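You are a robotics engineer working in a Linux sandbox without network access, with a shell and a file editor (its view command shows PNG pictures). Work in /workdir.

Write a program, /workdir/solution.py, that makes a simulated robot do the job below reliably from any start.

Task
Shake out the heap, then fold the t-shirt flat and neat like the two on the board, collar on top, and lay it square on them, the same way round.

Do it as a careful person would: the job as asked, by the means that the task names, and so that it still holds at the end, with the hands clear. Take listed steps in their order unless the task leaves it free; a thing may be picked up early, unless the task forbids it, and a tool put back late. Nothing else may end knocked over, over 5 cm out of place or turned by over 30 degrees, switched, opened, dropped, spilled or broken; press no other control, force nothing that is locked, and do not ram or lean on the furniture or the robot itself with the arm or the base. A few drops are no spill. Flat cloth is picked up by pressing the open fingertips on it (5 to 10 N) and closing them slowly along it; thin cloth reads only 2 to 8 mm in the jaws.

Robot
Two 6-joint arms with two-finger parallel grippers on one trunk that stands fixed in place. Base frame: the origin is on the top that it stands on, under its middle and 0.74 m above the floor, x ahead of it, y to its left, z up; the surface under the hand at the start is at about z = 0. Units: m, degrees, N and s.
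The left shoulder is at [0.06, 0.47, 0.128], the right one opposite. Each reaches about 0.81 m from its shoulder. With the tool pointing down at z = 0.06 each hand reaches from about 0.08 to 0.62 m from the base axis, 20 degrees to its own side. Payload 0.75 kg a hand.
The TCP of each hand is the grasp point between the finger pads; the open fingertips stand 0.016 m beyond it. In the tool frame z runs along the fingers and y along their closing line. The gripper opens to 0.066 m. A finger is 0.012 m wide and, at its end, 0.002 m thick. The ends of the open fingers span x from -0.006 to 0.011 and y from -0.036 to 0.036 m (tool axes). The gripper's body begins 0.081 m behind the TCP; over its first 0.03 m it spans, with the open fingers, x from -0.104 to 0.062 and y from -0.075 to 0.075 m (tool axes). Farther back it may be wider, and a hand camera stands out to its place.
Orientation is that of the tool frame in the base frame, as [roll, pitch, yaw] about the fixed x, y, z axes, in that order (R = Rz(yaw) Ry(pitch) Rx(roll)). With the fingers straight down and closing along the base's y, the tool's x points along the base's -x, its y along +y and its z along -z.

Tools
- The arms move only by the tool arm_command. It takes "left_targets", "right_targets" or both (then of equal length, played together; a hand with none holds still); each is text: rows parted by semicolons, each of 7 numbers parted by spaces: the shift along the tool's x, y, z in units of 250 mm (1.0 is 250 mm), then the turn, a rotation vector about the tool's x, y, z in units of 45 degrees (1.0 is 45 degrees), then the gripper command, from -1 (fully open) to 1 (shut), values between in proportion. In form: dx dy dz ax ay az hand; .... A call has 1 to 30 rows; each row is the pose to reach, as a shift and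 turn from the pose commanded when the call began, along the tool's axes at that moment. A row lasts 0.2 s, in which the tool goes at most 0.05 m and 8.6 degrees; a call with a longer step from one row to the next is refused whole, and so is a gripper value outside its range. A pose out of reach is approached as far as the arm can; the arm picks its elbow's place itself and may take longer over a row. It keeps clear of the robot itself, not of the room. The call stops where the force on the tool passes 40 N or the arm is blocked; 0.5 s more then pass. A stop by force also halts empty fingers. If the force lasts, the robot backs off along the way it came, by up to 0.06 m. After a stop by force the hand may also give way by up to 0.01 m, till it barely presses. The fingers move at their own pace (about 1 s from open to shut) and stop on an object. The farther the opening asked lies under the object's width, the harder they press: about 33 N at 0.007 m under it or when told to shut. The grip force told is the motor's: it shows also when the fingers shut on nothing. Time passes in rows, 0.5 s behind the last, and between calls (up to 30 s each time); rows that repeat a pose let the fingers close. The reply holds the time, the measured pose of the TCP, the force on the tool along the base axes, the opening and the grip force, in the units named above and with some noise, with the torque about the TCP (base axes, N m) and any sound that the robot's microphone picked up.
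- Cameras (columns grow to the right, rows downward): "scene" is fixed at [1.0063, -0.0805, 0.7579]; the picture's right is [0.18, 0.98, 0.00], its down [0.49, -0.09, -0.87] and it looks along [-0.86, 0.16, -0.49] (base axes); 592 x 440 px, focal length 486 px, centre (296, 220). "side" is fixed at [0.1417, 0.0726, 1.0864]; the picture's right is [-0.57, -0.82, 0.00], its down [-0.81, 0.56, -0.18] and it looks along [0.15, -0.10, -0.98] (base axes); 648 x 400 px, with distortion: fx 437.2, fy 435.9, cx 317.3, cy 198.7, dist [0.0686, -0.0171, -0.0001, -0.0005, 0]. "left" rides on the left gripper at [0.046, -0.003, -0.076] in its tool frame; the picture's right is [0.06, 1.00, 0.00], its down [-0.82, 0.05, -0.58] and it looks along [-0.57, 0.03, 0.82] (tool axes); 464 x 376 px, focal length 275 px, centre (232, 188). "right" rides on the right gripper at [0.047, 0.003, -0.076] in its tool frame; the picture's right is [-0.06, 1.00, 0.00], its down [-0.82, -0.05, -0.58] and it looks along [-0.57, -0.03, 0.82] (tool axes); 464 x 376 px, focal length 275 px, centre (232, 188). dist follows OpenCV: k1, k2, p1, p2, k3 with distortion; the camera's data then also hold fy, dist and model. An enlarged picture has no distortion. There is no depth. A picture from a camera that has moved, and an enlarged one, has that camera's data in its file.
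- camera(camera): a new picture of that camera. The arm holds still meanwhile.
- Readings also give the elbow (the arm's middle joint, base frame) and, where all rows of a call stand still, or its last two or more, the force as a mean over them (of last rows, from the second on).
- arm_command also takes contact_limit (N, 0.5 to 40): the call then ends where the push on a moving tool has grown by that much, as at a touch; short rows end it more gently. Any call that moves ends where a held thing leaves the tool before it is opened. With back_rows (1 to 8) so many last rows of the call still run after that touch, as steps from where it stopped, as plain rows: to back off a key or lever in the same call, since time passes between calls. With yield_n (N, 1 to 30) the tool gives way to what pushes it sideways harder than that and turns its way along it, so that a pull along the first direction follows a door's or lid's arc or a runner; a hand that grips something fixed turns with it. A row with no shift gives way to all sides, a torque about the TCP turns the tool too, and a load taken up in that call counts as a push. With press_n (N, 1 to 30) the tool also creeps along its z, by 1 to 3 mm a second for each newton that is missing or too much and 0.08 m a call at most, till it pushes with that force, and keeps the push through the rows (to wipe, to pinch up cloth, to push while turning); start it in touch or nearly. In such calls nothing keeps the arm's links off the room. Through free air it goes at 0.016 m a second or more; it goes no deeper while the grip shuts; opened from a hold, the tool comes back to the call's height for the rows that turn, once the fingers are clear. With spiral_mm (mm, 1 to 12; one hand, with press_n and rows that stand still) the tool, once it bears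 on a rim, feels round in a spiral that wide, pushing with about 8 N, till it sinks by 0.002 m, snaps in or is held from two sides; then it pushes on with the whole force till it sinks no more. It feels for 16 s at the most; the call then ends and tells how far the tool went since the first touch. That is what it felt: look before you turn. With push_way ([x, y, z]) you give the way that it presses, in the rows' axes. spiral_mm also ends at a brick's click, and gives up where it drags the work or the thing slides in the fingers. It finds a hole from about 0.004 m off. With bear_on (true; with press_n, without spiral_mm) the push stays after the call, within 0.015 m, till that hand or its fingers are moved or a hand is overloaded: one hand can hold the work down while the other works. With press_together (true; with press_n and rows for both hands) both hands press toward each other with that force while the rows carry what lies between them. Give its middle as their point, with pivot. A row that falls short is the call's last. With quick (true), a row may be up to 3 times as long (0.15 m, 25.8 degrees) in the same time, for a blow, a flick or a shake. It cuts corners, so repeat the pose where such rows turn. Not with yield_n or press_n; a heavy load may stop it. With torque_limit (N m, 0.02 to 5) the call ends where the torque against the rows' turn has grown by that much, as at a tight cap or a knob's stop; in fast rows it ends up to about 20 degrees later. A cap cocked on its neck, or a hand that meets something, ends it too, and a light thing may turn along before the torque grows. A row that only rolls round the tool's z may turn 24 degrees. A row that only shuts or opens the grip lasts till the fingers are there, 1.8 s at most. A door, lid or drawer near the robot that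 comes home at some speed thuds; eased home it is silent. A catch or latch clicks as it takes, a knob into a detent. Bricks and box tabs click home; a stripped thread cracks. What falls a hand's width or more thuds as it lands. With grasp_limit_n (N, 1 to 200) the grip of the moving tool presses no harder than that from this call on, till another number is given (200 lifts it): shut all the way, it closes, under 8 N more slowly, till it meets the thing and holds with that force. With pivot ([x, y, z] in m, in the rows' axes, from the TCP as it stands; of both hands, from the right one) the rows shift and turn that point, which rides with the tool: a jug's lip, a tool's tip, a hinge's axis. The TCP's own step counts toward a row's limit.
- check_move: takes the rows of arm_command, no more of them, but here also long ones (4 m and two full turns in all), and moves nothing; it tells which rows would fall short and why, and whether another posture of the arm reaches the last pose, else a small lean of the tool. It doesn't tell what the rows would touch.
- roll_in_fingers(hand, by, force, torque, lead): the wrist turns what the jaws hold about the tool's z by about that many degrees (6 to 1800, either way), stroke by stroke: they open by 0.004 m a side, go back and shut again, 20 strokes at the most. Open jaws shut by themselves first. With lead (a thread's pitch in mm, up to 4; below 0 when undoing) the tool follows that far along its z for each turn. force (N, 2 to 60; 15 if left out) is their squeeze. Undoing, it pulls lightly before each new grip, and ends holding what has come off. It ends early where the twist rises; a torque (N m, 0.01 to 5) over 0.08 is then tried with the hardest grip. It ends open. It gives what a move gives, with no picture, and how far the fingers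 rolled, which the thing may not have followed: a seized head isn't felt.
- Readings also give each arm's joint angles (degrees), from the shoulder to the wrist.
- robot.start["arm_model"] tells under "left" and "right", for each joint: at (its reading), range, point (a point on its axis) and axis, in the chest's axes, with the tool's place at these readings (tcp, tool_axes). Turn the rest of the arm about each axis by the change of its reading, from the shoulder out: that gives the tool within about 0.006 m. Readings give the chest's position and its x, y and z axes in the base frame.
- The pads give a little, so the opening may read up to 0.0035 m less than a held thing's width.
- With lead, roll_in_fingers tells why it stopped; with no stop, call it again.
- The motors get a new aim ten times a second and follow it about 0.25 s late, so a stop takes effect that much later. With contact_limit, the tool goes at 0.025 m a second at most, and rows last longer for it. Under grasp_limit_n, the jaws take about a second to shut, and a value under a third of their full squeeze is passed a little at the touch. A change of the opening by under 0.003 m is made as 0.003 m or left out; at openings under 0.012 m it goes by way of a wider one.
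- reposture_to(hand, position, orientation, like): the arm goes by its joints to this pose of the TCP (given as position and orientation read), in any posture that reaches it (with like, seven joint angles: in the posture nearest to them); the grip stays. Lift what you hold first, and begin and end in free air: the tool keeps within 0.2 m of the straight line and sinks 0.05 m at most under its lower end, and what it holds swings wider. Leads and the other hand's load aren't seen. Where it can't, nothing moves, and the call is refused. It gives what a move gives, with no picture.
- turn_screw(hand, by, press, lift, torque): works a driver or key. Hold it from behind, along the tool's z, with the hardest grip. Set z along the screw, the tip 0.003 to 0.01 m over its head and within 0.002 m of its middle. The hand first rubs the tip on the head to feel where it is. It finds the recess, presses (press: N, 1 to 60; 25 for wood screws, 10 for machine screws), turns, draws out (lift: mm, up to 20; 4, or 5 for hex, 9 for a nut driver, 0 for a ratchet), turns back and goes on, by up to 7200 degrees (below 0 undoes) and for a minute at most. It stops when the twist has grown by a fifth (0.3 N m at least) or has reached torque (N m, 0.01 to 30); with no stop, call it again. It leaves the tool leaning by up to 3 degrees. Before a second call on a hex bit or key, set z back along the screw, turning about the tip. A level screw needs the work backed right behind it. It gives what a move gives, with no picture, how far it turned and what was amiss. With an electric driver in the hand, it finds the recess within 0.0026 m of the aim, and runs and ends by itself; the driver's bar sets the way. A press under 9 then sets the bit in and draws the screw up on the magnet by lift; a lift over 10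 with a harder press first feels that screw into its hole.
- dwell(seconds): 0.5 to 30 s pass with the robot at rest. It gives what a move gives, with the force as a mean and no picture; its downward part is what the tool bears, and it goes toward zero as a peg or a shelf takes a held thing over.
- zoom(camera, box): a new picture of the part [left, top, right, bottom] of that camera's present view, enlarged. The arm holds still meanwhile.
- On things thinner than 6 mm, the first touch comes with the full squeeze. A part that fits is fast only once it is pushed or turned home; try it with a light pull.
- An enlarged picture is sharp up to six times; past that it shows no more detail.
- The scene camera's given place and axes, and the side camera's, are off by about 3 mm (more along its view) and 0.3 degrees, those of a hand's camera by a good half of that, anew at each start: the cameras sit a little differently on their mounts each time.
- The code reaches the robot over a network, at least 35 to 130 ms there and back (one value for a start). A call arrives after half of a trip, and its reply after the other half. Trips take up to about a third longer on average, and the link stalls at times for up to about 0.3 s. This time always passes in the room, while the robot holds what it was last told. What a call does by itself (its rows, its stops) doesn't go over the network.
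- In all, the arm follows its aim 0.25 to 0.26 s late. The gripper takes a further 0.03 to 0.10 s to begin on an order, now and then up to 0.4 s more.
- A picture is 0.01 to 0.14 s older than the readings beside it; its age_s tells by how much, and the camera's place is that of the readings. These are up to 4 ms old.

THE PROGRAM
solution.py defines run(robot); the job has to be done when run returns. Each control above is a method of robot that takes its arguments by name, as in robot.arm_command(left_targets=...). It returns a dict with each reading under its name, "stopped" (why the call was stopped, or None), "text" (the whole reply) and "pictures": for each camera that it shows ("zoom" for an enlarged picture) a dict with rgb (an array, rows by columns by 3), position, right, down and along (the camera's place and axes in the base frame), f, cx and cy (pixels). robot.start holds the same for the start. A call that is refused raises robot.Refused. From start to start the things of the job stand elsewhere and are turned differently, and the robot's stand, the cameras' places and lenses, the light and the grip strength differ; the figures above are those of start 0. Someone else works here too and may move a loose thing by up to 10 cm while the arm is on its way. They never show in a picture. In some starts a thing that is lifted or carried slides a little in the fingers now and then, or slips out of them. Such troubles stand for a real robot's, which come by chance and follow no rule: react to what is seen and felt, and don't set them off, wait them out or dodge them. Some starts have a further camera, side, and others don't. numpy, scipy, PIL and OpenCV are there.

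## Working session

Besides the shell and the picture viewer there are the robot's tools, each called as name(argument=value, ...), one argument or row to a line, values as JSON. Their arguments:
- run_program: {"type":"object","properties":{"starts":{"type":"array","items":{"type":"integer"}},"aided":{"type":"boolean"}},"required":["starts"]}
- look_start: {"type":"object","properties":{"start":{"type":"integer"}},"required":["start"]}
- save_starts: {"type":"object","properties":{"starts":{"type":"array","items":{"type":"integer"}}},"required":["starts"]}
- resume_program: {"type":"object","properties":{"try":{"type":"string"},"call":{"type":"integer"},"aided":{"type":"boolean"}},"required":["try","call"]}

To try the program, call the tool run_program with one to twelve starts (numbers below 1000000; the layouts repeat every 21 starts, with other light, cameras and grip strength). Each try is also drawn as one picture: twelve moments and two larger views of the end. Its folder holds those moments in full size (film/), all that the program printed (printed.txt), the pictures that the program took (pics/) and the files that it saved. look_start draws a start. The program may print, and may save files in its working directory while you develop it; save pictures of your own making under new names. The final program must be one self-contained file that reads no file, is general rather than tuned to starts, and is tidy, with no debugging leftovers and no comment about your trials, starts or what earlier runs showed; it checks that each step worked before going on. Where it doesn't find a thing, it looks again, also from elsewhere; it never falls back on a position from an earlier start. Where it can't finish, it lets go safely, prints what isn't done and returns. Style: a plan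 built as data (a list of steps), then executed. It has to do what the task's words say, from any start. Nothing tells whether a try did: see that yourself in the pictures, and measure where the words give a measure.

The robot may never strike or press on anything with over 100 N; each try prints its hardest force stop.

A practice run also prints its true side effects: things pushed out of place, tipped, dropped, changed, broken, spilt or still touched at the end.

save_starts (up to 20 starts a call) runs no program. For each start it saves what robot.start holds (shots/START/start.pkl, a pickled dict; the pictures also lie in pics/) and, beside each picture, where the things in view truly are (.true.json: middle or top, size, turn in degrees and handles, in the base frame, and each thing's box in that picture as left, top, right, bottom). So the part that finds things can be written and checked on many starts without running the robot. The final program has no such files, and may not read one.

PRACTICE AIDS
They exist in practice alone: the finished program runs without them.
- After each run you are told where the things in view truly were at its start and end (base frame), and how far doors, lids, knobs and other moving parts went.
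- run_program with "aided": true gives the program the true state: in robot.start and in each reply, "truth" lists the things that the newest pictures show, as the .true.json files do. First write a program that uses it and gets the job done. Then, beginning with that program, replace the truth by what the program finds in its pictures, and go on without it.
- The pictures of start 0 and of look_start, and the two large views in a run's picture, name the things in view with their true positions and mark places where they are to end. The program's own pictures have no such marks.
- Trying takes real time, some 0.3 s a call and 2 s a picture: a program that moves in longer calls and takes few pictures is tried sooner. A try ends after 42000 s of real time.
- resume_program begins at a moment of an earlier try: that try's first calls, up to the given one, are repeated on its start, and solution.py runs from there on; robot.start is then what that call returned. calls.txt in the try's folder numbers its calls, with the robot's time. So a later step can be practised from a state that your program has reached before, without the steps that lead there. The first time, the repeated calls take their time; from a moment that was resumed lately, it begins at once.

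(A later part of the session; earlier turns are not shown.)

```bash
cd /workdir; cat src/a_base.py src/b_arms.py
```

```text
"""Shake out a heaped T-shirt, fold it and lay it on the pile of folded ones.

Lengths are in metres and angles in degrees, in the robot's base frame. A place on the shirt
is given as (s, t) from its middle: t runs toward the collar, s to the right of that, seen from above.
"""
import contextlib
import functools
import itertools

import cv2
import numpy as np
from scipy import ndimage, optimize
from scipy.spatial.transform import Rotation

# The robot.
HANDS = ('left', 'right')
SHOULDER = {'left': np.array([0.06, 0.47, 0.128]), 'right': np.array([0.06, -0.47, 0.128])}
UPPER_ARM, FOREARM, HAND, FINGERTIP = 0.3058, 0.3, 0.2, 0.016
JAWS, EMPTY_JAWS, ROW_TIME = 0.066, 0.0004, 0.2
CLUTTER = 0.095  # nothing on the table stands higher
MAST = [((0, 0, 0), (0, 0, 0.05), 0.05), ((0, 0, 0.08), (-0.16, 0, 0.58), 0.032), ((-0.135, -0.04, 0.67), (-0.135, 0, 0.67), 0.075)]
HAND_BALLS = np.array([(0, -0.018, -0.01, 0.012), (0, 0.018, -0.01, 0.012), (0, -0.035, -0.056, 0.02), (0, 0.035, -0.056, 0.02),
                       (0, -0.05, -0.115, 0.028), (0, 0.05, -0.115, 0.028), (-0.077, 0, -0.115, 0.03), (0.04, 0, -0.11, 0.024),
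                       (0, 0, -0.165, 0.04), (0, 0, -0.216, 0.035)])

# The shirt: half of its body, one sleeve, and the folded ones on the pile.
SIDE, HEM, COLLAR = 0.168, -0.22, 0.22
BODY = np.array([(0, HEM), (SIDE, HEM), (SIDE, 0.185), (0.054, COLLAR), (0, 0.2)])
SLEEVE = np.array([(SIDE, 0.06), (0.212, 0.035), (0.265, 0.135), (SIDE, 0.185)])
FOLDED, BOARD, PILE_TOP, THICKNESS = np.array([0.215, 0.244]), np.array([0.24, 0.29]), 0.05, 0.025
INSET, PINCH = 0.02, 0.036  # an edge is pinched this far inside, from this opening
SIDE_FOLD, LENGTH = FOLDED[0] / 2, 0.24  # the cross fold lies that far from the collar
FOLD_GRIPS = np.array([0.022, 0.18])  # a side fold is held that far from the cross fold
HEM_GRIP, CUFF_GRIP, SHOULDER_GRIP = np.array([(0.154, -0.206), (0.245, 0.12), (0.15, 0.168)])

# The map of the table: rows run along x, columns along y.
CELL, ORIGIN, CELLS = 0.0025, np.array([-0.58, -0.52]), 480
GRID = ORIGIN + CELL * np.stack(np.mgrid[:CELLS, :CELLS], -1)


class Trouble(Exception):
    """A step did not work as planned."""


class Miss(Trouble):
    """A step did not get hold of the shirt, and can simply be begun again."""


def require(condition, complaint):
    if not condition:
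        raise Trouble(complaint)


def unit(v):
    return np.asarray(v, float) / (np.linalg.norm(v, axis=-1, keepdims=True) + 1e-12)


def heading(angle):
    return np.stack([np.cos(np.radians(angle)), np.sin(np.radians(angle))], -1)


def bearing(v):
    v = np.asarray(v)
    return np.degrees(np.arctan2(v[..., 1], v[..., 0]))


def wrap(angle, period=360):
    return (angle + period / 2) % period - period / 2


def distance(a, b):
    return np.linalg.norm(np.asarray(a) - b, axis=-1)


def raised(xy, z):
    xy = np.asarray(xy, float)
    return np.concatenate([xy, np.zeros_like(xy[..., :1]) + np.asarray(z)[..., None]], -1)


def from_segment(points, a, b):
    a, along = np.asarray(a, float), np.subtract(b, a)
    share = np.clip((points - a) @ along / (along @ along + 1e-12), 0, 1)
    return distance(points, a + share[..., None] * along)


def lookup(field, xy):
    cell = np.clip(np.rint((np.asarray(xy)[..., :2] - ORIGIN) / CELL).astype(int), 0, CELLS - 1)
    return field[cell[..., 0], cell[..., 1]]


def painted(polygon):
    cells = np.rint((np.asarray(polygon)[:, ::-1] - ORIGIN[::-1]) / CELL * 16).astype(np.int32)
    return cv2.fillPoly(np.zeros((CELLS, CELLS), np.uint8), [cells], 1, shift=4) > 0


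def depth_in(mask):
    """Distance from the mask's border: positive inside, negative outside."""
    inside, outside = (cv2.distanceTransform(m.astype(np.uint8), cv2.DIST_L2, 5) for m in (mask, ~mask))
    return np.clip(np.where(mask, inside - 0.5, 0.5 - outside) * CELL, -9, 9)


def grown(mask, by):
    return depth_in(mask) > -by


def largest(mask, weight=None):
    labels, count = ndimage.label(mask)
    if not count:
        return mask
    return labels == 1 + np.argmax(ndimage.sum(mask if weight is None else weight, labels, range(1, count + 1)))


def hull(mask):
    return painted(cv2.convexHull(GRID[mask].astype(np.float32))[:, 0]) if mask.any() else mask


def area(mask):
    return mask.sum() * CELL ** 2


class Frame:
    """Places (s, t) on the table: t runs from the origin in the direction of the angle, s to the right of it."""

    def __init__(self, origin, angle):
        self.origin, self.angle = np.array(origin, float), angle
        self.axes = heading(np.array([angle - 90, angle]))

    def place(self, local):
        return self.origin + np.asarray(local) @ self.axes

    def local(self, place):
        return (np.asarray(place) - self.origin) @ self.axes.T


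BAY = Frame((0.015, 0.18), -5)  # beside the mast, where both hands reach the pile


def lattice(half_s, half_t, step):
    s, t = (np.linspace(-half, half, 2 * int(round(half / step)) + 1) for half in (half_s, half_t))
    return np.stack(np.meshgrid(s, t), -1).reshape(-1, 2)


def corners(frame, size):
    return frame.place(np.array([(-1, -1), (1, -1), (1, 1), (-1, 1)]) * size / 2)


def best_frame(rate, middle, angles, reach, step):
    """The best of the frames near a place, and its rating. rate is given a map from local places to rows of places."""
    origins, best = middle + lattice(reach, reach, step), (-np.inf, None)
    for angle in angles:
        ratings = rate(lambda local: origins[:, None] + Frame((0, 0), angle).place(np.reshape(local, (-1, 2))))
        if ratings.max() > best[0]:
            best = ratings.max(), Frame(origins[ratings.argmax()], angle)
    return best[1], best[0]


# Poses. A pose is the place of the fingertips, three angles and the opening of the jaws. The tilt leans
# the fingers away from their shoulder, the lean sideways, and the roll turns the hand about them.
X, Y, Z, TILT, LEAN, ROLL, OPENING = range(7)


def pose(place, tilt=0, lean=0, roll=0, opening=0):
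    return np.array([*place, tilt, lean, roll, opening], float)


def changed(old, xy=None, z=None, tilt=None, lean=None, roll=None, opening=None):
    new = old.copy()
    for part, value in zip((np.s_[:2], Z, TILT, LEAN, ROLL, OPENING), (xy, z, tilt, lean, roll, opening)):
        if value is not None:
            new[..., part] = value
    return new


def other(hand):
    return HANDS[hand == 'left']


def azimuth(hand, place):
    return bearing(np.asarray(place)[..., :2] - SHOULDER[hand][:2])


def tool_axes(hand, poses):
    angles = np.column_stack([azimuth(hand, poses), 180 - poses[:, TILT], poses[:, LEAN]])
    roll = Rotation.from_euler('z', poses[:, ROLL, None], degrees=True)
    return (Rotation.from_euler('ZYX', angles, degrees=True) * roll).as_matrix()


def poses_from(hand, tip, axes, opening):
    """The poses with the fingertips at one place and the given stack of tool axes."""
    own = Rotation.from_euler('z', -azimuth(hand, tip), degrees=True) * Rotation.from_matrix(axes)
    return np.array([pose(tip, wrap(180 - a), b, c, opening) for a, b, c in own.as_euler('YXZ', degrees=True)])


def skeleton(hand, poses):
    """Tool axes, wrist and elbow for each pose, and whether the joints allow it."""
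    axes = tool_axes(hand, poses)
    wrist = poses[:, :3] - (HAND + FINGERTIP) * axes[:, :, 2]
    arm = wrist - SHOULDER[hand]
    span = np.linalg.norm(arm, axis=1)
    out = np.linalg.norm(arm[:, :2], axis=1)
    upper = np.arctan2(out, arm[:, 2]) - np.arccos(np.clip((UPPER_ARM ** 2 + span ** 2 - FOREARM ** 2) / (2 * UPPER_ARM * span), -1, 1))
    elbow = SHOULDER[hand] + UPPER_ARM * raised(unit(arm[:, :2]) * np.sin(upper)[:, None], np.cos(upper))
    forearm, hinge = unit(wrist - elbow), unit(np.cross((0, 0, 1), arm))
    along, under, aside = ((way * axes[:, :, 2]).sum(1) for way in (forearm, np.cross(hinge, forearm), hinge))
    bend, twist = np.degrees([np.arccos(along.clip(-1, 1)), abs(np.arctan2(aside, under))])
    ahead = (arm[:, :2] * heading(azimuth(hand, poses))).sum(1)
    allowed = (span < 0.598) & (span > 0.13) & (ahead > 0.08) & (abs(np.degrees(upper) + 5) < 82) & (bend > 9) & (bend < 121)
    return axes, wrist, elbow, allowed & (twist < 70) & (abs(poses[:, ROLL]) + twist < 165)


def balls(hand, poses):
    """The hand and its arm as balls: their centres for each pose, and their radii."""
    axes, wrist, elbow, _ = skeleton(hand, poses)
    centres = poses[:, None, :3] + np.einsum('nij,kj->nki', axes, HAND_BALLS[:, :3])
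    links = [a + (b - a) * share for a, b in ((wrist, elbow), (elbow, SHOULDER[hand])) for share in np.arange(1, 7) / 6]
    return np.concatenate([centres, np.stack(links, 1)], 1), np.r_[HAND_BALLS[:, 3], [0.033] * len(links)]


def clearance(hand, poses, room):
    """The gap that each pose leaves to the robot and to the room: maps of the distance from things, with their heights."""
    centres, radii = balls(hand, poses)
    gaps = [from_segment(centres, a, b) - radii - radius for a, b, radius in MAST]
    centres, radii = centres[:, :len(HAND_BALLS)], HAND_BALLS[:, 3]
    for shoulder in SHOULDER.values():
        gaps.append(from_segment(centres, shoulder * [1, 1, -1], shoulder) - radii - 0.075)
        gaps.append(np.maximum(distance(centres[..., :2], shoulder[:2]) - 0.115, centres[..., 2] - 0.035) - radii)
    gaps += [np.maximum(lookup(field, centres), centres[..., 2] - height) - radii for field, height in room]
    gaps.append((centres[..., 2] - radii)[:, 2:])
    _, wrist, _, allowed = skeleton(hand, poses)
    return np.where(allowed, np.minimum(np.concatenate(gaps, 1).min(1), 0.592 - distance(wrist, SHOULDER[hand])), -1)


def gap_between(poses):
    """The gap between the two arms, for each pair of their poses."""
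    (a, radii), (b, _) = (balls(hand, poses[hand]) for hand in HANDS)
    squares = (a * a).sum(2)[:, :, None] + (b * b).sum(2)[:, None] - 2 * a @ b.transpose(0, 2, 1)
    return (np.sqrt(abs(squares)) - radii[:, None] - radii).min((1, 2))


def leg(poses, speed=0.25, swing=False, rows=1):
    """A stretch of a move: a pose for each moving hand, reached on a line or by a swing round its shoulder."""
    return dict(poses=poses, speed=speed, swing=swing, rows=rows)


SHARES = np.linspace(0, 1, 21)
SHIFTS = np.array([pose((0, 0, 0), tilt, lean) for tilt in range(-56, 81, 8) for lean in range(-36, 37, 12)])


def between(hand, start, end, swing):
    """Poses from start to end that bend round the mast. In a wide swing the arm draws in first, to pass the other arm."""
    poses = changed(start + (end - start) * SHARES[:, None], opening=end[OPENING])
    centre, angles = SHOULDER[hand][:2], azimuth(hand, [start, end])
    if swing and np.ptp(angles) > 15:
        first, last = distance([start[:2], end[:2]], centre)
        radii = np.interp(SHARES, (0, 0.35, 0.65, 1), (first, min(first, 0.32), min(last, 0.32), last))
        poses[:, :2] = centre + heading(np.interp(SHARES, (0.2, 0.8), angles)) * radii[:, None]
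    aside = poses[:, :2] - np.column_stack([np.interp(poses[:, Z], (0.08, 0.58), (0, MAST[1][1][0])), 0 * SHARES])
    gaps = distance(aside, 0)
    poses[:, :2] += unit(aside) * np.maximum(min(gaps[0], gaps[-1], 0.14) - gaps, 0)[:, None]
    return poses


def eased(hand, poses, rivals, room, margin):
    """The poses, tilted and leant as little and as smoothly as it takes to keep in reach and clear of the other arm's."""
    def gaps(own, others):
        return np.minimum(clearance(hand, own, room), gap_between({hand: own, other(hand): others}) - 0.008)

    plain = gaps(poses, rivals)
    short, possible = distance(poses[0, :3], poses[-1, :3]) < 0.05, clearance(hand, poses[-1:], [])[0] > margin - 0.014
    ends_well = possible and (short or plain[-1] > -0.01)
    if ends_well and (short or plain.min() >= min(plain[0], plain[-1], margin) - 0.002):
        return poses
    trials = poses[1:, None] + SHIFTS
    trials[abs(trials[..., LEAN]) < 6, LEAN] = 0
    lack = np.clip(margin + 0.003 - gaps(trials.reshape(-1, 7), np.repeat(rivals[1:], len(SHIFTS), 0)), 0, 0.06)
    costs = 2000 * lack.reshape(len(trials), -1) + distance(SHIFTS, 0) / 50
    if ends_well:
        trials[-1], costs[-1] = poses[-1], 1000 * distance(SHIFTS, 0)
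    changes = (distance(SHIFTS[:, None], SHIFTS) / 12) ** 2
    totals, onward = [changes[distance(SHIFTS, 0).argmin()] + costs[0]], 0
    for cost in costs[1:]:
        totals.append((totals[-1] + changes).min(1) + cost)
    for i in reversed(range(len(costs))):
        best = np.argmin(totals[i] + onward)
        poses[i + 1], onward = trials[i, best], changes[best]
    return poses


def path(start, legs, room, margin):
    """The poses of each hand, row by row, from the start poses on, and the number of the leg that each row belongs to."""
    rows, numbers = {hand: start[hand][None] for hand in HANDS}, [0]
    for number, stretch in enumerate(legs):
        fine = {hand: between(hand, rows[hand][-1], stretch['poses'].get(hand, rows[hand][-1]), stretch['swing']) for hand in HANDS}
        step, turn = min(stretch['speed'] * ROW_TIME, 0.14), np.clip(stretch['speed'] * 50, 7.5, 22)
        effort = 1e-6
        for hand in stretch['poses']:
            poses = fine[hand] = eased(hand, fine[hand], fine[other(hand)], room, margin)
            turns = Rotation.from_matrix(tool_axes(hand, poses))
            effort = np.maximum(effort, distance(poses[1:, :3], poses[:-1, :3]) / step)
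            effort = np.maximum(effort, np.degrees((turns[1:] * turns[:-1].inv()).magnitude()) / turn)
        effort = np.r_[0, effort.cumsum()]
        count = max(stretch['rows'], int(np.ceil(effort[-1] - 0.02)))
        marks = np.arange(1, count + 1) / count * effort[-1]
        for hand in HANDS:
            rows[hand] = np.vstack([rows[hand], np.column_stack([np.interp(marks, effort, part) for part in fine[hand].T])])
        numbers += [number] * count
    return rows, numbers


class Arms:
    """Moves the hands along legs and keeps track of what they were told and where they are."""

    def __init__(self, robot):
        self.robot, self.reading, self.room = robot, robot.start, []
        self.aim = {hand: self.measured(hand) for hand in HANDS}
        for hand in HANDS:
            self.aim[hand][OPENING] = JAWS if self.aim[hand][OPENING] > 0.02 else 0

    def measured(self, hand):
        axes = Rotation.from_euler('xyz', self.reading[hand + '_orientation'], degrees=True).as_matrix()
        tip = self.reading[hand + '_position'] + FINGERTIP * axes[:, 2]
        return poses_from(hand, tip, axes[None], self.reading[hand + '_opening'])[0]

    def holds(self, hand):
        return self.aim[hand][OPENING] == 0 and self.reading[hand + '_opening'] > EMPTY_JAWS

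    def move(self, *legs, **options):
        """Play the legs. Where an arm falls short, go on from there with a wider berth."""
        for margin in (0.012, 0.03, 0.045):
            rows, numbers = path(self.aim, legs, self.room, margin)
            rows = {hand: rows[hand] for hand in HANDS if any(hand in stretch['poses'] for stretch in legs)}
            done = self.play(rows, options)
            if done == len(numbers) - 1:
                return
            off = sum(distance(poses[done:, :3], self.aim[hand][:3]) for hand, poses in rows.items())
            legs = legs[numbers[min(done + off.argmin() + 1, len(numbers) - 1)]:]
        raise Trouble('a move fell short')

    def play(self, rows, options):
        """Send the rows in as few calls as may be. Tells how many were surely reached."""
        turns = [Rotation.from_matrix(tool_axes(hand, poses)) for hand, poses in rows.items()]
        first, total = 0, len(turns[0]) - 1
        while first < total:
            last = min(first + 30, total)
            while any((turn[first:last + 1] * turn[first].inv()).magnitude().max() > 2.9 for turn in turns):
                last -= 1
            if not self.send({hand: poses[first:last + 1] for hand, poses in rows.items()}, options):
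                break
            first = last
        return first

    def send(self, rows, options):
        targets, quick = {}, False
        for hand, poses in rows.items():
            axes = tool_axes(hand, poses)
            shifts = (poses[:, :3] - FINGERTIP * axes[:, :, 2] - poses[0, :3] + FINGERTIP * axes[0, :, 2]) @ axes[0]
            turns = Rotation.from_matrix(axes[0].T @ axes)
            quick |= distance(shifts[1:], shifts[:-1]).max() > 0.0495 or (turns[1:] * turns[:-1].inv()).magnitude().max() > 0.148
            table = np.column_stack([shifts / 0.25, turns.as_rotvec() * 4 / np.pi, 1 - 2 * poses[:, OPENING] / JAWS])[1:]
            targets[hand + '_targets'] = '; '.join(' '.join(f'{value:.5f}' for value in row) for row in table)
        try:
            self.reading = self.robot.arm_command(**targets, **options, **({'quick': True} if quick else {}))
        except self.robot.Refused as refusal:
            raise Trouble(f'a move was refused: {refusal}')
        stopped, pressed = self.reading['stopped'], 'press_n' in options
        lag = max(distance(self.measured(hand)[:3], poses[-1, :3]) for hand, poses in rows.items())
        short = lag > (0.02 if 'out of reach' in self.reading['text'] else 0.08) and not pressed
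        for hand, poses in rows.items():
            self.aim[hand] = poses[-1].copy()
            if stopped or short or pressed:
                self.aim[hand][:OPENING] = self.measured(hand)[:OPENING]
            if stopped or short:
                self.aim[hand][OPENING] = poses[np.argmin(distance(poses[:, :3], self.aim[hand][:3])), OPENING]
        require(not stopped, f'a move was stopped: {stopped}')
        return not short
```

```bash
cd /workdir; cat src/c_eyes.py src/d_shape.py src/e_hands.py
```

```text
def project(picture, points):
    offset = points - np.asarray(picture['position'])
    depth = np.maximum(offset @ picture['along'], 1e-3)
    x, y = offset @ picture['right'] / depth, offset @ picture['down'] / depth
    if picture.get('dist') is not None:
        k1, k2, p1, p2, k3 = picture['dist']
        r = np.minimum(x * x + y * y, 1.5)
        scale = 1 + k1 * r + k2 * r ** 2 + k3 * r ** 3
        x, y = x * scale + 2 * p1 * x * y + p2 * (r + 2 * x * x), y * scale + p1 * (r + 2 * y * y) + 2 * p2 * x * y
    return picture['f'] * x + picture['cx'], picture.get('fy', picture['f']) * y + picture['cy']


class Sight:
    """A picture laid out on the map at some height, with its light and tint measured against the table's."""

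    def __init__(self, picture, height, robot_balls):
        self.eye, self.height = np.asarray(picture['position']), height
        rows, columns = picture['rgb'].shape[:2]
        screen = np.zeros((rows, columns), np.uint8)
        for centre, radius in robot_balls:
            depth = (centre - self.eye) @ picture['along']
            if depth > 0.02:
                cv2.circle(screen, [int(w) for w in project(picture, centre)], int(picture['f'] * (radius + 0.03) / depth), 1, -1)
        u, v = (np.clip(w - 0.5, -1, 4000).astype(np.float32) for w in project(picture, raised(GRID, height)))
        self.seen = (u > 1) & (u < columns - 2) & (v > 1) & (v < rows - 2)
        image = cv2.remap(picture['rgb'].astype(np.float32), u, v, cv2.INTER_LINEAR, borderMode=cv2.BORDER_REPLICATE)
        image = cv2.GaussianBlur(image, (0, 0), 0.8) + 4
        near = image[self.seen & (distance(GRID, 0) < 0.4)]
        white = np.median(near[near.min(1) >= np.percentile(near.min(1), 60)], 0) if len(near) else np.full(3, 150)
        shade = np.log(image / white)
        self.light = shade.mean(2)
        self.tint = shade - self.light[..., None]
        self.strength = np.linalg.norm(self.tint, axis=2)
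        dull = (self.light < -0.45) & (self.strength < 0.35)
        self.clear = self.seen & ~grown(dull & (cv2.remap(screen, u, v, cv2.INTER_NEAREST) > 0), 0.006)

    def coloured(self, tint):
        share = self.tint @ tint / (tint @ tint)
        off = np.linalg.norm(self.tint - share[..., None] * tint, axis=2)
        return self.seen & (share > 0.38) & (off < 0.45 * share * np.linalg.norm(tint)) & (self.light > -2.2)

    def behind(self, pile, margin):
        """The part of the map that the pile hides, with a margin round it."""
        rays = np.vstack([raised(corners(pile, FOLDED + 2 * margin), z) for z in (0.01, PILE_TOP + THICKNESS)]) - self.eye
        places = self.eye[:2] + rays[:, :2] * ((self.height - self.eye[2]) / rays[:, 2:])
        return painted(cv2.convexHull(places.astype(np.float32))[:, 0])

    def bare_table(self):
        """The smooth grey surface round the robot's foot."""
        plain = self.seen & (self.strength < 0.075) & (abs(self.light + 0.08) < 0.4)
        for field, blur, limit in ((self.light, 0.9, 0.011), (self.tint[..., 0] - self.tint[..., 2], 2.0, 0.006)):
            plain &= np.hypot(*np.gradient(cv2.GaussianBlur(field, (0, 0), blur))) < limit
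        labels, _ = ndimage.label(depth_in(~grown(~grown(plain, 0.003), 0.003)) > 0.014)
        return grown(np.isin(labels, labels[distance(GRID, 0) < 0.22]) & (labels > 0), 0.021)


def closed(mask, by):
    """The mask with its narrow gaps and small holes filled."""
    labels, _ = ndimage.label(depth_in(grown(mask, by)) <= by)
    return mask | (labels == 0) | (np.bincount(labels.ravel()) * CELL ** 2 < 0.006)[labels]


def blobs(mask, least):
    labels, count = ndimage.label(mask)
    return [labels == i for i in 1 + np.flatnonzero(np.bincount(labels.ravel())[1:] * CELL ** 2 > least)]


def outline(mask):
    contours, _ = cv2.findContours(mask.astype(np.uint8), cv2.RETR_EXTERNAL, cv2.CHAIN_APPROX_NONE)
    return ORIGIN + CELL * max(contours, key=len)[:, 0, ::-1]


class View:
    """The shirt as it lies: where there is cloth, where its print shows, and where there is surely none."""

    def __init__(self, cloth, marks, known, table, height):
        self.cloth, self.marks, self.bare, self.table, self.height = cloth, marks, known & table & ~cloth, table, height
        self.middle = GRID[cloth].mean(0)


def fused(sights, masks, gap=0):
    """The first camera has its say wherever it has a clear view; the next fills in. Hidden strips are bridged."""
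    mask, known = np.zeros((2, CELLS, CELLS), bool)
    for sight, own in zip(sights, masks):
        mask |= own & ~known
        known |= sight.clear
    return closed(mask | (closed(mask, 0.06) & ~known), gap) if gap else mask


class Eyes:
    """Keeps the map of the table and finds the shirt on it."""

    def __init__(self, robot, arms):
        self.robot, self.arms, self.pile = robot, arms, None
        self.cameras = [name for name in ('side', 'scene') if name in robot.start['pictures']]

    def sight(self, camera, height=0.005):
        body = [(centre, radius) for a, b, radius in MAST for centre in np.linspace(a, b, 14)]
        for hand in HANDS:
            centres, radii = balls(hand, self.arms.measured(hand)[None])
            body += zip(centres[0], radii)
        return Sight(self.robot.camera(camera=camera)['pictures'][camera], height, body)

    def survey(self):
        """Learn the free table, the cloth's tint and which cloth is the heap."""
        sights = [self.sight(camera) for camera in self.cameras]
        table = largest(fused(sights, [sight.bare_table() for sight in sights], 0.012) | (distance(GRID, 0) < 0.1))
        if area(table) < 0.1:
            raise Trouble('the table is not seen')
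        self.top = hull(table)
        inner = depth_in(self.top) > 0.03
        vivid = np.vstack([sight.tint[inner & sight.seen & (sight.light > -1.6) & (sight.strength > 0.4)] for sight in sights])
        if len(vivid) * CELL ** 2 < 0.003:
            raise Trouble('no cloth is seen')
        self.tint = np.median(vivid, 0)
        cloth = fused(sights, [sight.coloured(self.tint) for sight in sights])
        things = [blob for blob in blobs(closed(cloth, 0.008), 0.004) if area(blob & inner) > 0.004]
        if not things:
            raise Trouble('no heap is seen')
        heap = min(things, key=lambda blob: distance(GRID[blob].mean(0), SHOULDER['right'][:2]))
        self.elsewhere = grown(np.any([np.zeros_like(heap), *blobs(cloth & ~heap, 0.001)], 0), 0.015)
        self.table = closed(table | (grown(heap, 0.05) & self.top), 0.012) & (distance(GRID, 0) > MAST[0][2])
        self.room, self.sweep = depth_in(self.table), depth_in(self.table | ~inner)
        self.arms.room = [(self.sweep, CLUTTER)]

    def note_pile(self, pile):
        self.pile = pile
        free = (self.arms.room[0][0] > 0) | (distance(GRID, pile.origin) < 0.27)
        self.arms.room = [(depth_in(free), CLUTTER), (depth_in(~painted(corners(pile, FOLDED))), PILE_TOP - 0.01)]

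    def has_moved(self, view, places):
        """Whether the cloth's outline near the places is no longer the view's."""
        now, near = self.look(view.height), np.any([distance(GRID, place[:2]) < 0.1 for place in places], 0)
        differs = (now.cloth & (depth_in(view.bare) > 0.012)) | (now.bare & (depth_in(view.cloth) > 0.012))
        return area(differs & near) > 0.0015

    def look(self, height=0.005):
        sights = [self.sight(camera, height) for camera in self.cameras]
        for sight in sights if self.pile else ():
            sight.seen &= ~sight.behind(self.pile, 0.012)
            sight.clear &= sight.seen
        known = np.any([sight.clear for sight in sights], 0)
        cloth = fused(sights, [sight.coloured(self.tint) & ~self.elsewhere for sight in sights], 0.008)
        cloth = largest(cloth, cloth & self.top)
        if area(cloth) < 0.004:
            raise Trouble('the shirt is not seen')
        white = fused(sights, [sight.clear & (sight.light > -0.45) & (sight.strength < 0.2) for sight in sights])
        return View(cloth, white & (depth_in(cloth & (self.room > 0.012)) > 0.008), known, self.table, height)


def inside(polygon, points):
    """How deep the points lie in a polygon and its mirror image."""
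    contour = polygon.astype(np.float32)
    return np.array([cv2.pointPolygonTest(contour, (abs(float(s)), float(t)), True) for s, t in points])


SAMPLES = lattice(0.31, 0.29, 0.0125)
IN_BODY = inside(np.vstack([BODY, (-0.1, 0.2), (-0.1, HEM)]), SAMPLES)
IN_SLEEVE = inside(SLEEVE, SAMPLES) > 0
SLEEVE_SWING = (distance(np.column_stack([abs(SAMPLES[:, 0]), SAMPLES[:, 1]]), (0.15, 0.125)) < 0.135) & (abs(SAMPLES[:, 0]) > 0.135)
WEIGHTS = np.select([IN_BODY > 0, IN_SLEEVE, SLEEVE_SWING, IN_BODY > -0.06], [1, 0.6, 0, -1])


class Tip:
    """A corner of the cloth's outline: its place, the way into the cloth, and how far it stands out."""

    def __init__(self, place, inward, boldness=1.0):
        self.place, self.inward, self.boldness = place, unit(inward), boldness
        self.grip = place + INSET * self.inward


def tips(view):
    """The corners of the outline, the boldest first."""
    edge = outline(depth_in(depth_in(view.cloth) > 0.004) > -0.004)[::2]
    cloth = GRID[::2, ::2][view.cloth[::2, ::2]]
    apart = distance(edge[:, None], cloth)
    boldness = sum(0.5 - (apart < radius).sum(1) * (2 * CELL) ** 2 / (np.pi * radius ** 2) for radius in (0.04, 0.08))
    found = []
    for i in np.argsort(-boldness):
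        if boldness[i] > 0.12 and all(distance(edge[i], tip.place) > 0.07 for tip in found):
            found.append(Tip(edge[i], cloth[apart[i] < 0.05].mean(0) - edge[i], boldness[i]))
    return found


class Shirt(Frame):
    """The shirt's pattern laid over a view, and how well it fits. It is sought near a frame, if one is given.
    The part that would lie in the unseen region is known to be gathered or folded in."""

    def __init__(self, view, near, unseen):
        evidence = cv2.GaussianBlur((view.cloth * 1.0 - view.bare) * ~unseen, (0, 0), 2)
        used = WEIGHTS != 0

        def rate(place):
            return lookup(evidence, place(SAMPLES[used])) @ WEIGHTS[used] / (WEIGHTS[used] > 0).sum()

        def fitted(frame):
            frame, _ = best_frame(rate, frame.origin, frame.angle + np.arange(-15, 16, 3), 0.048, 0.012)
            return best_frame(rate, frame.origin, frame.angle + np.arange(-3, 3.1, 1), 0.009, 0.003)

        def merit(fit):
            frame, rating = fit
            return rating + (np.clip(3 * frame.local(self.mark)[1], -0.15, 0.15) if self.face_up else 0)

        self.face_up = area(view.marks) > 0.0005
        self.mark = GRID[view.marks].mean(0) if self.face_up else None
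        first = fitted(near or best_frame(rate, view.middle, range(0, 360, 10), 0.06, 0.02)[0])
        turned = fitted(Frame(first[0].origin, first[0].angle + 180))
        frame, _ = first if merit(first) + 0.15 * (near is not None) >= merit(turned) else turned
        super().__init__(frame.origin, frame.angle)
        places = self.place(SAMPLES)
        cloth, bare = lookup(view.cloth, places), lookup(view.bare, places)
        counted = ~lookup(unseen, places)
        body = (IN_BODY > 0) & counted
        self.shown = body.sum() / (IN_BODY > 0).sum() + 0.2 * (near is not None)
        self.lacking = (bare & body).sum() / body.sum()
        self.covered = (cloth & body).sum() / body.sum()
        self.stray = (cloth & lookup(view.table, places) & counted & (IN_BODY < -0.015) & ~SLEEVE_SWING).sum() / body.sum()
        self.depth = depth_in(view.cloth)

    def is_open(self):
        return self.shown > 0.58 and self.lacking < 0.12 and self.covered > 0.72 and self.stray < 0.03

    def grip(self, side, pattern, within):
        """The place to pinch on one side for a grip of the pattern, if the cloth's edge lies within that distance of it."""
        wanted = pattern * (side, 1)
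        rim = self.local(GRID[abs(self.depth - INSET + 0.004) < 0.002])
        outward = 0 if pattern is SHOULDER_GRIP else 0.7 * rim @ unit(wanted * (1, 0.75))
        best = rim[np.argmin(distance(rim, wanted) - outward)]
        if distance(best, wanted) > within:
            raise Trouble('the edge of the shirt is not there')
        return self.place(best)


def borders(view, frame, axis, lines):
    """Where the cloth begins and ends along one axis of the frame, on lines at those places on the other axis."""
    along = np.arange(-0.3, 0.3, 0.001)
    covered = lookup(view.cloth, frame.origin + along[:, None, None] * frame.axes[axis] + np.outer(lines, frame.axes[1 - axis]))
    return along[covered.argmax(0)], along[::-1][covered[::-1].argmax(0)]
RUN_UP = 0.27  # it takes that far to lay the doubled shirt down
PARK = {'left': pose((0.31, 0.52, 0.28), opening=JAWS), 'right': pose((0.27, -0.48, 0.28), opening=JAWS)}


def stop(places, speed=0.25, turn=0, point=(0, 0)):
    """A place for each hand on a route. The jaws turn by turn, and the fingers point that many degrees aside."""
    return dict(places=places, speed=speed, turn=turn, point=np.asarray(point))


def line_turn(before, after):
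    """How far the line between the hands turns."""
    return wrap(bearing(np.subtract(after['left'][:2], after['right'][:2])) - bearing(np.subtract(before['left'][:2], before['right'][:2])))


def abreast(frame, width, t, z):
    """Places for the two hands side by side in a frame, each at its own t and z if two are given."""
    return dict(zip(HANDS, raised(frame.place(np.column_stack([(-width / 2, width / 2), np.broadcast_to(t, 2)])), z)))


def lengthwise(frame, s, ts, z):
    """Places for the two hands one behind the other in a frame, each at its own t."""
    return {hand: raised(frame.place((s, t)), z) for hand, t in zip(HANDS, ts)}


def standing(hand, place, ways, leans, opening):
    """Poses at a place for jaws that close along each of the ways, with the fingers pointing that many degrees to its left."""
    closing = raised(heading(ways), 0)
    fingers = Rotation.from_rotvec(closing * np.asarray(leans)[:, None], degrees=True).apply((0, 0, -1))
    return poses_from(hand, place, np.stack([np.cross(closing, fingers), closing, fingers], -1), opening)


class Hands:
    """Pinches, carries and lets go of cloth, in poses that keep clear of the robot and the room."""

    def __init__(self, arms, eyes):
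        self.arms, self.eyes = arms, eyes

    def holding(self):
        return [hand for hand in HANDS if self.arms.holds(hand)]

    def check(self, hands):
        if not all(self.arms.holds(hand) for hand in hands):
            raise Trouble('the cloth slipped out')

    def cheapest(self, options):
        """Of each hand's poses with their costs, the cheapest with room to spare, and the cost."""
        short = {}
        for hand, (poses, costs) in options.items():
            gap = clearance(hand, poses, self.arms.room)
            costs = costs + 60 * np.maximum(0.025 - gap, 0) + 1000 * (gap < 0)
            best = np.argsort(costs)[:24]
            short[hand] = poses[best], costs[best]
        picks = np.array(list(itertools.product(*(range(len(costs)) for _, costs in short.values()))))
        poses = {hand: short[hand][0][picks[:, i]] for i, hand in enumerate(short)}
        total = sum(short[hand][1][picks[:, i]] for i, hand in enumerate(short))
        if len(short) == 2:
            gap = gap_between(poses)
            total = total + 60 * np.maximum(0.04 - gap, 0) + 1000 * (gap < 0.012)
        if total.min() >= 1000:
            raise Trouble('there is no room for the hands')
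        return {hand: poses[hand][total.argmin()] for hand in poses}, total.min()

    def pinches(self, targets, ends=None, turn=0, leeway=90, surface=0.0, kept=(), flips=(0, 180)):
        """Poses that pinch at each hand's (place, way of closing) and can go on, turning, to its end; and their cost."""
        options = {hand: (self.arms.aim[hand][None], np.zeros(1)) for hand in kept}
        for hand, (place, way) in targets.items():
            twist, lean, flip = np.array(list(itertools.product(range(-leeway, leeway + 1, 15), range(-45, 46, 9), flips))).T
            poses = standing(hand, raised(place[:2], surface + 0.004), bearing(way) + twist + flip, lean, PINCH)
            later = poses[:, ROLL] - turn + (wrap(azimuth(hand, ends[hand]) - azimuth(hand, place)) if ends else 0)
            options[hand] = poses, abs(twist) / 35 + abs(lean) / 25 + (poses[:, ROLL] / 130) ** 2 + (later / 130) ** 4
        poses, cost = self.cheapest(options)
        return {hand: poses[hand] for hand in targets}, cost

    def pinch(self, poses, view):
        """Press the open fingertips on the cloth and shut them, once it is sure that the cloth still lies as in the view."""
        high, low = ({hand: changed(p, z=p[Z] + height) for hand, p in poses.items()} for height in (0.15, 0.035))
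        self.arms.move(*self.release(poses), leg(high, 0.7, swing=True), leg(low, 0.4))
        if view and not self.holding() and self.eyes.has_moved(view, poses.values()):
            raise Miss('the shirt was moved')
        down = {hand: changed(p, xy=2 * p[:2] - self.arms.measured(hand)[:2], z=p[Z] + 0.006) for hand, p in poses.items()}
        shut = {hand: changed(p, opening=0) for hand, p in down.items()}
        with contextlib.suppress(Trouble):
            self.arms.move(leg(down, 0.1), leg(down, rows=4), leg(shut), press_n=7)
        if set(poses) - set(self.holding()):
            raise Miss('a pinch caught no cloth')

    def route(self, stops, start=None):
        """Legs through the stops, and their cost. The jaws of two hands turn with the line between them."""
        last, legs, total = dict(start or self.arms.aim), [], 0
        twisted = dict.fromkeys(HANDS, 0)
        tilt, share, twist = np.array(list(itertools.product(range(-48, 121, 3), (0, 0.5, 1), (0, -20, 20, -45, 45, -80, 80, -120, 120)))).T
        for places, speed, turn, point in (s.values() for s in stops):
            options, rolls = {}, {}
            for hand, place in places.items():
                lean, forward = Frame((0, 0), azimuth(hand, place)).local(point)
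                rolls[hand] = last[hand][ROLL] - twisted[hand] + wrap(azimuth(hand, place) - azimuth(hand, last[hand])) - turn
                poses = changed(np.tile(pose(place), (len(tilt), 1)), tilt=tilt, lean=lean * share, roll=rolls[hand] + twist)
                costs = abs(twist) / 30 + abs(tilt - last[hand][TILT]) / 90 + abs(lean) * (1 - share) / 35
                options[hand] = poses, costs + abs(tilt - forward - max(200 * place[Z] - 40, 0)) / 35
            poses, cost = self.cheapest(options)
            twisted.update({hand: poses[hand][ROLL] - rolls[hand] for hand in poses})
            legs.append(leg(poses, speed))
            last.update(poses)
            total += cost
        return legs, total

    def carry(self, stops, exact=False):
        """Carry the cloth through the stops. To end exactly, halt short of the last and make up for how far the arms are off."""
        legs, _ = self.route(stops)
        if exact:
            before, last = [self.arms.aim, *(stretch['poses'] for stretch in legs)][-2:]
            legs[-1] = dict(legs[-1], poses={hand: p + (before[hand] - p) * 0.03 / distance(before[hand][:3], p[:3]) for hand, p in last.items()})
            self.arms.move(*legs)
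            taut = unit(self.arms.aim['left'][:3] - self.arms.aim['right'][:3]) * (len(last) == 2)
            for hand, p in last.items():
                off = self.arms.aim[hand][:3] - self.arms.measured(hand)[:3]
                p[:3] += off - (off @ taut) * taut
            legs = [leg(last, 0.1)]
        self.arms.move(*legs)
        self.check(stops[0]['places'])

    def hoist(self, places):
        """Lift the cloth, let it hang from the places, and shake it."""
        now = {hand: self.arms.aim[hand][:3] for hand in places}
        turn = line_turn(now, places) if len(places) == 2 else 0
        clear = {hand: raised(p[:2], max(p[Z], 0.16)) for hand, p in now.items()}
        half = {hand: (clear[hand] + places[hand]) / 2 for hand in places}
        for hand, place in half.items():
            place[:2] += heading(azimuth(hand, place)) * max(0.23 - distance(place[:2], SHOULDER[hand][:2]), 0)
        legs, _ = self.route([stop(clear, 0.35), stop(half, 0.5, turn / 2), stop(places, 0.5, turn / 2)])
        up = legs[-1]['poses']
        down = {hand: changed(p, z=p[Z] - 0.12) for hand, p in up.items()}
        self.arms.move(*legs, *[leg(down, 0.7), leg(up, 0.7)] * 2)
        self.check(places)

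    def release(self, hands):
        """Legs that open the jaws and rise out of the cloth."""
        here = {hand: changed(self.arms.aim[hand], opening=max(self.arms.aim[hand][OPENING], PINCH)) for hand in hands}
        legs = [leg(here)] if any(self.arms.aim[hand][OPENING] == 0 for hand in hands) else []
        if any(p[Z] < 0.15 for p in here.values()):
            back = {hand: p - pose(0.035 * tool_axes(hand, p[None])[0, :, 2] - (0, 0, 0.005)) for hand, p in here.items()}
            legs += [leg(back, 0.2), leg({hand: changed(p, z=max(p[Z], 0.17)) for hand, p in back.items()}, 0.6)]
        return legs

    def park(self, hands=HANDS):
        """Let go and get out of the cameras' way."""
        if any(distance(self.arms.aim[hand][:3], PARK[hand][:3]) > 0.01 for hand in hands):
            self.arms.move(*self.release(hands), leg({hand: PARK[hand] for hand in hands}, 0.7, swing=True))


class Sites:
    """Finds the places on the table that leave the most room for each piece of work."""

    def __init__(self, eyes):
        self.room, self.sweep = eyes.room, eyes.sweep
        self.off_robot = 4 * np.min([distance(GRID, 0) - MAST[0][2], *(distance(GRID, foot[:2]) - 0.08 for foot in SHOULDER.values())], 0)
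        self.access = {hand: self.access_map(hand) for hand in HANDS}
        self.reach = {hand: 0.75 - distance(GRID, SHOULDER[hand][:2]) for hand in HANDS}
        self.middle = GRID.reshape(-1, 2)[np.min([self.room, *self.access.values()], 0).argmax()]

    def access_map(self, hand):
        """How deep each place lies in the part of the table where the hand can pinch."""
        places = raised(GRID[3::6, 3::6].reshape(-1, 2), 0.005)
        good = np.zeros(len(places), bool)
        for tilt, roll in ((0, 0), (0, 90), (20, 0), (40, 0)):
            good |= clearance(hand, np.hstack([places, np.tile((tilt, 0, roll, 0), (len(places), 1))]), []) > 0
        return np.minimum(2 * depth_in(np.kron(good.reshape(CELLS // 6, -1), np.ones((6, 6))) > 0), self.room - 0.015)

    def roomiest(self, needs, angles, reach):
        """The frame that best meets needs of (map, local places, least depth), and the margin that is left."""
        def rate(place):
            margins = [lookup(field, place(points)).min(1) - least for field, points, least in needs]
            return -0.01 * np.log(np.exp(np.divide(margins, -0.01).clip(-50, 50)).sum(0))

        frame, _ = best_frame(rate, self.middle, angles, reach, 0.025)
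        return best_frame(rate, frame.origin, frame.angle + np.arange(-6, 7, 3), 0.02, 0.005)

    @functools.cache
    def lane(self, hand, length):
        """Where one hand can trail that length of cloth along the table. It ends at the origin, and t runs to the tail."""
        tail = lattice(0.06, 0.09, 0.045) + (0, length - 0.02)
        return self.roomiest([(self.room, np.vstack([tail, lattice(0.05, 0.1, 0.05) + (0, 0.18)]), 0), (self.room, (0, 0), 0.03),
                              (self.access[hand], (0, 0), 0), (self.reach[hand], (0, length), 0.02),
                              (self.access[other(hand)], tail, 0)], range(-70, 1, 10) if hand == 'left' else range(40, 111, 10), 0.4)[0]

    @functools.cache
    def landing(self, width):
        """Where both hands can draw the shirt out. They end on either side of the origin, and t runs to the tail."""
        corner = (0.24 if width < 0.33 else 0.15, 0.28)
        needs = [(self.off_robot, lattice(width / 2, 0.1, 0.02) + (0, 0.1), 0), (self.sweep, lattice(0.16, 0.15, 0.05) + (0, 0.2), -0.025),
                 (self.sweep, np.add(corner, [(0, 0), (0, 0.12)]), 0.01), (self.room, (-0.11, 0.28), -0.01),
                 (self.access['right'], corner, 0), (self.access['left'], corner, 0)]
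        for hand, s in zip(HANDS, (-width / 2, width / 2)):
            needs += [(self.access[hand], (s, 0), 0), (self.room, (s, 0), 0), (self.reach[hand], (s, 0.36), 0.02),
                      (-3 * self.reach[hand], lattice(0.01, 0.15, 0.05) + (s, 0.2), -3 * 0.58)]
        return self.roomiest(needs, range(5, 46, 10), 0.25)[0]

    def berth(self):
        """Where the shirt can lie flat, its hem toward the left arm, so that both its sides can be pinched."""
        body = lattice(0.16, 0.21, 0.04)
        needs = [(self.off_robot, body, 0), (self.sweep, np.vstack([body, (0.25, 0.12)]), -0.015), (2 * self.room, lattice(0.14, 0.2, 0.04), 0.03)]
        for hand, s, end in zip(HANDS, (-0.14, 0.14), (HEM_GRIP, SHOULDER_GRIP)):
            needs += [(self.access[hand], [(s, COLLAR - LENGTH), end], 0.02)]
        return self.roomiest(needs, range(-75, -34, 10), 0.15)[0]

    def pocket(self):
        """Where the doubled shirt can be laid, clear of the bay. The origin is the middle of its fold."""
        off_bay = depth_in(~painted(corners(BAY, BOARD)))
        piece = np.vstack([lattice(SIDE, 0.1, 0.04) + (0, 0.1), (0.26, 0.15)])
        needs = [(off_bay, piece, 0.015), (self.off_robot, piece, 0), (self.sweep, np.vstack([piece, lattice(0.12, 0.01, 0.04) + (0, RUN_UP)]), -0.01),
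                 (self.room, [(-0.04, 0), (-0.04, LENGTH)], 0), (self.reach['left'], (-0.145, RUN_UP), 0.08),
                 (-self.reach['left'], (-0.145, 0), -0.52), (self.access['right'], (0.145, 0), 0)]
        needs += [(self.access[hand], (SIDE_FOLD, t), 0.02) for hand, t in zip(HANDS, FOLD_GRIPS)]
        return self.roomiest(needs, range(-90, -19, 10), 0.25)[0]
```

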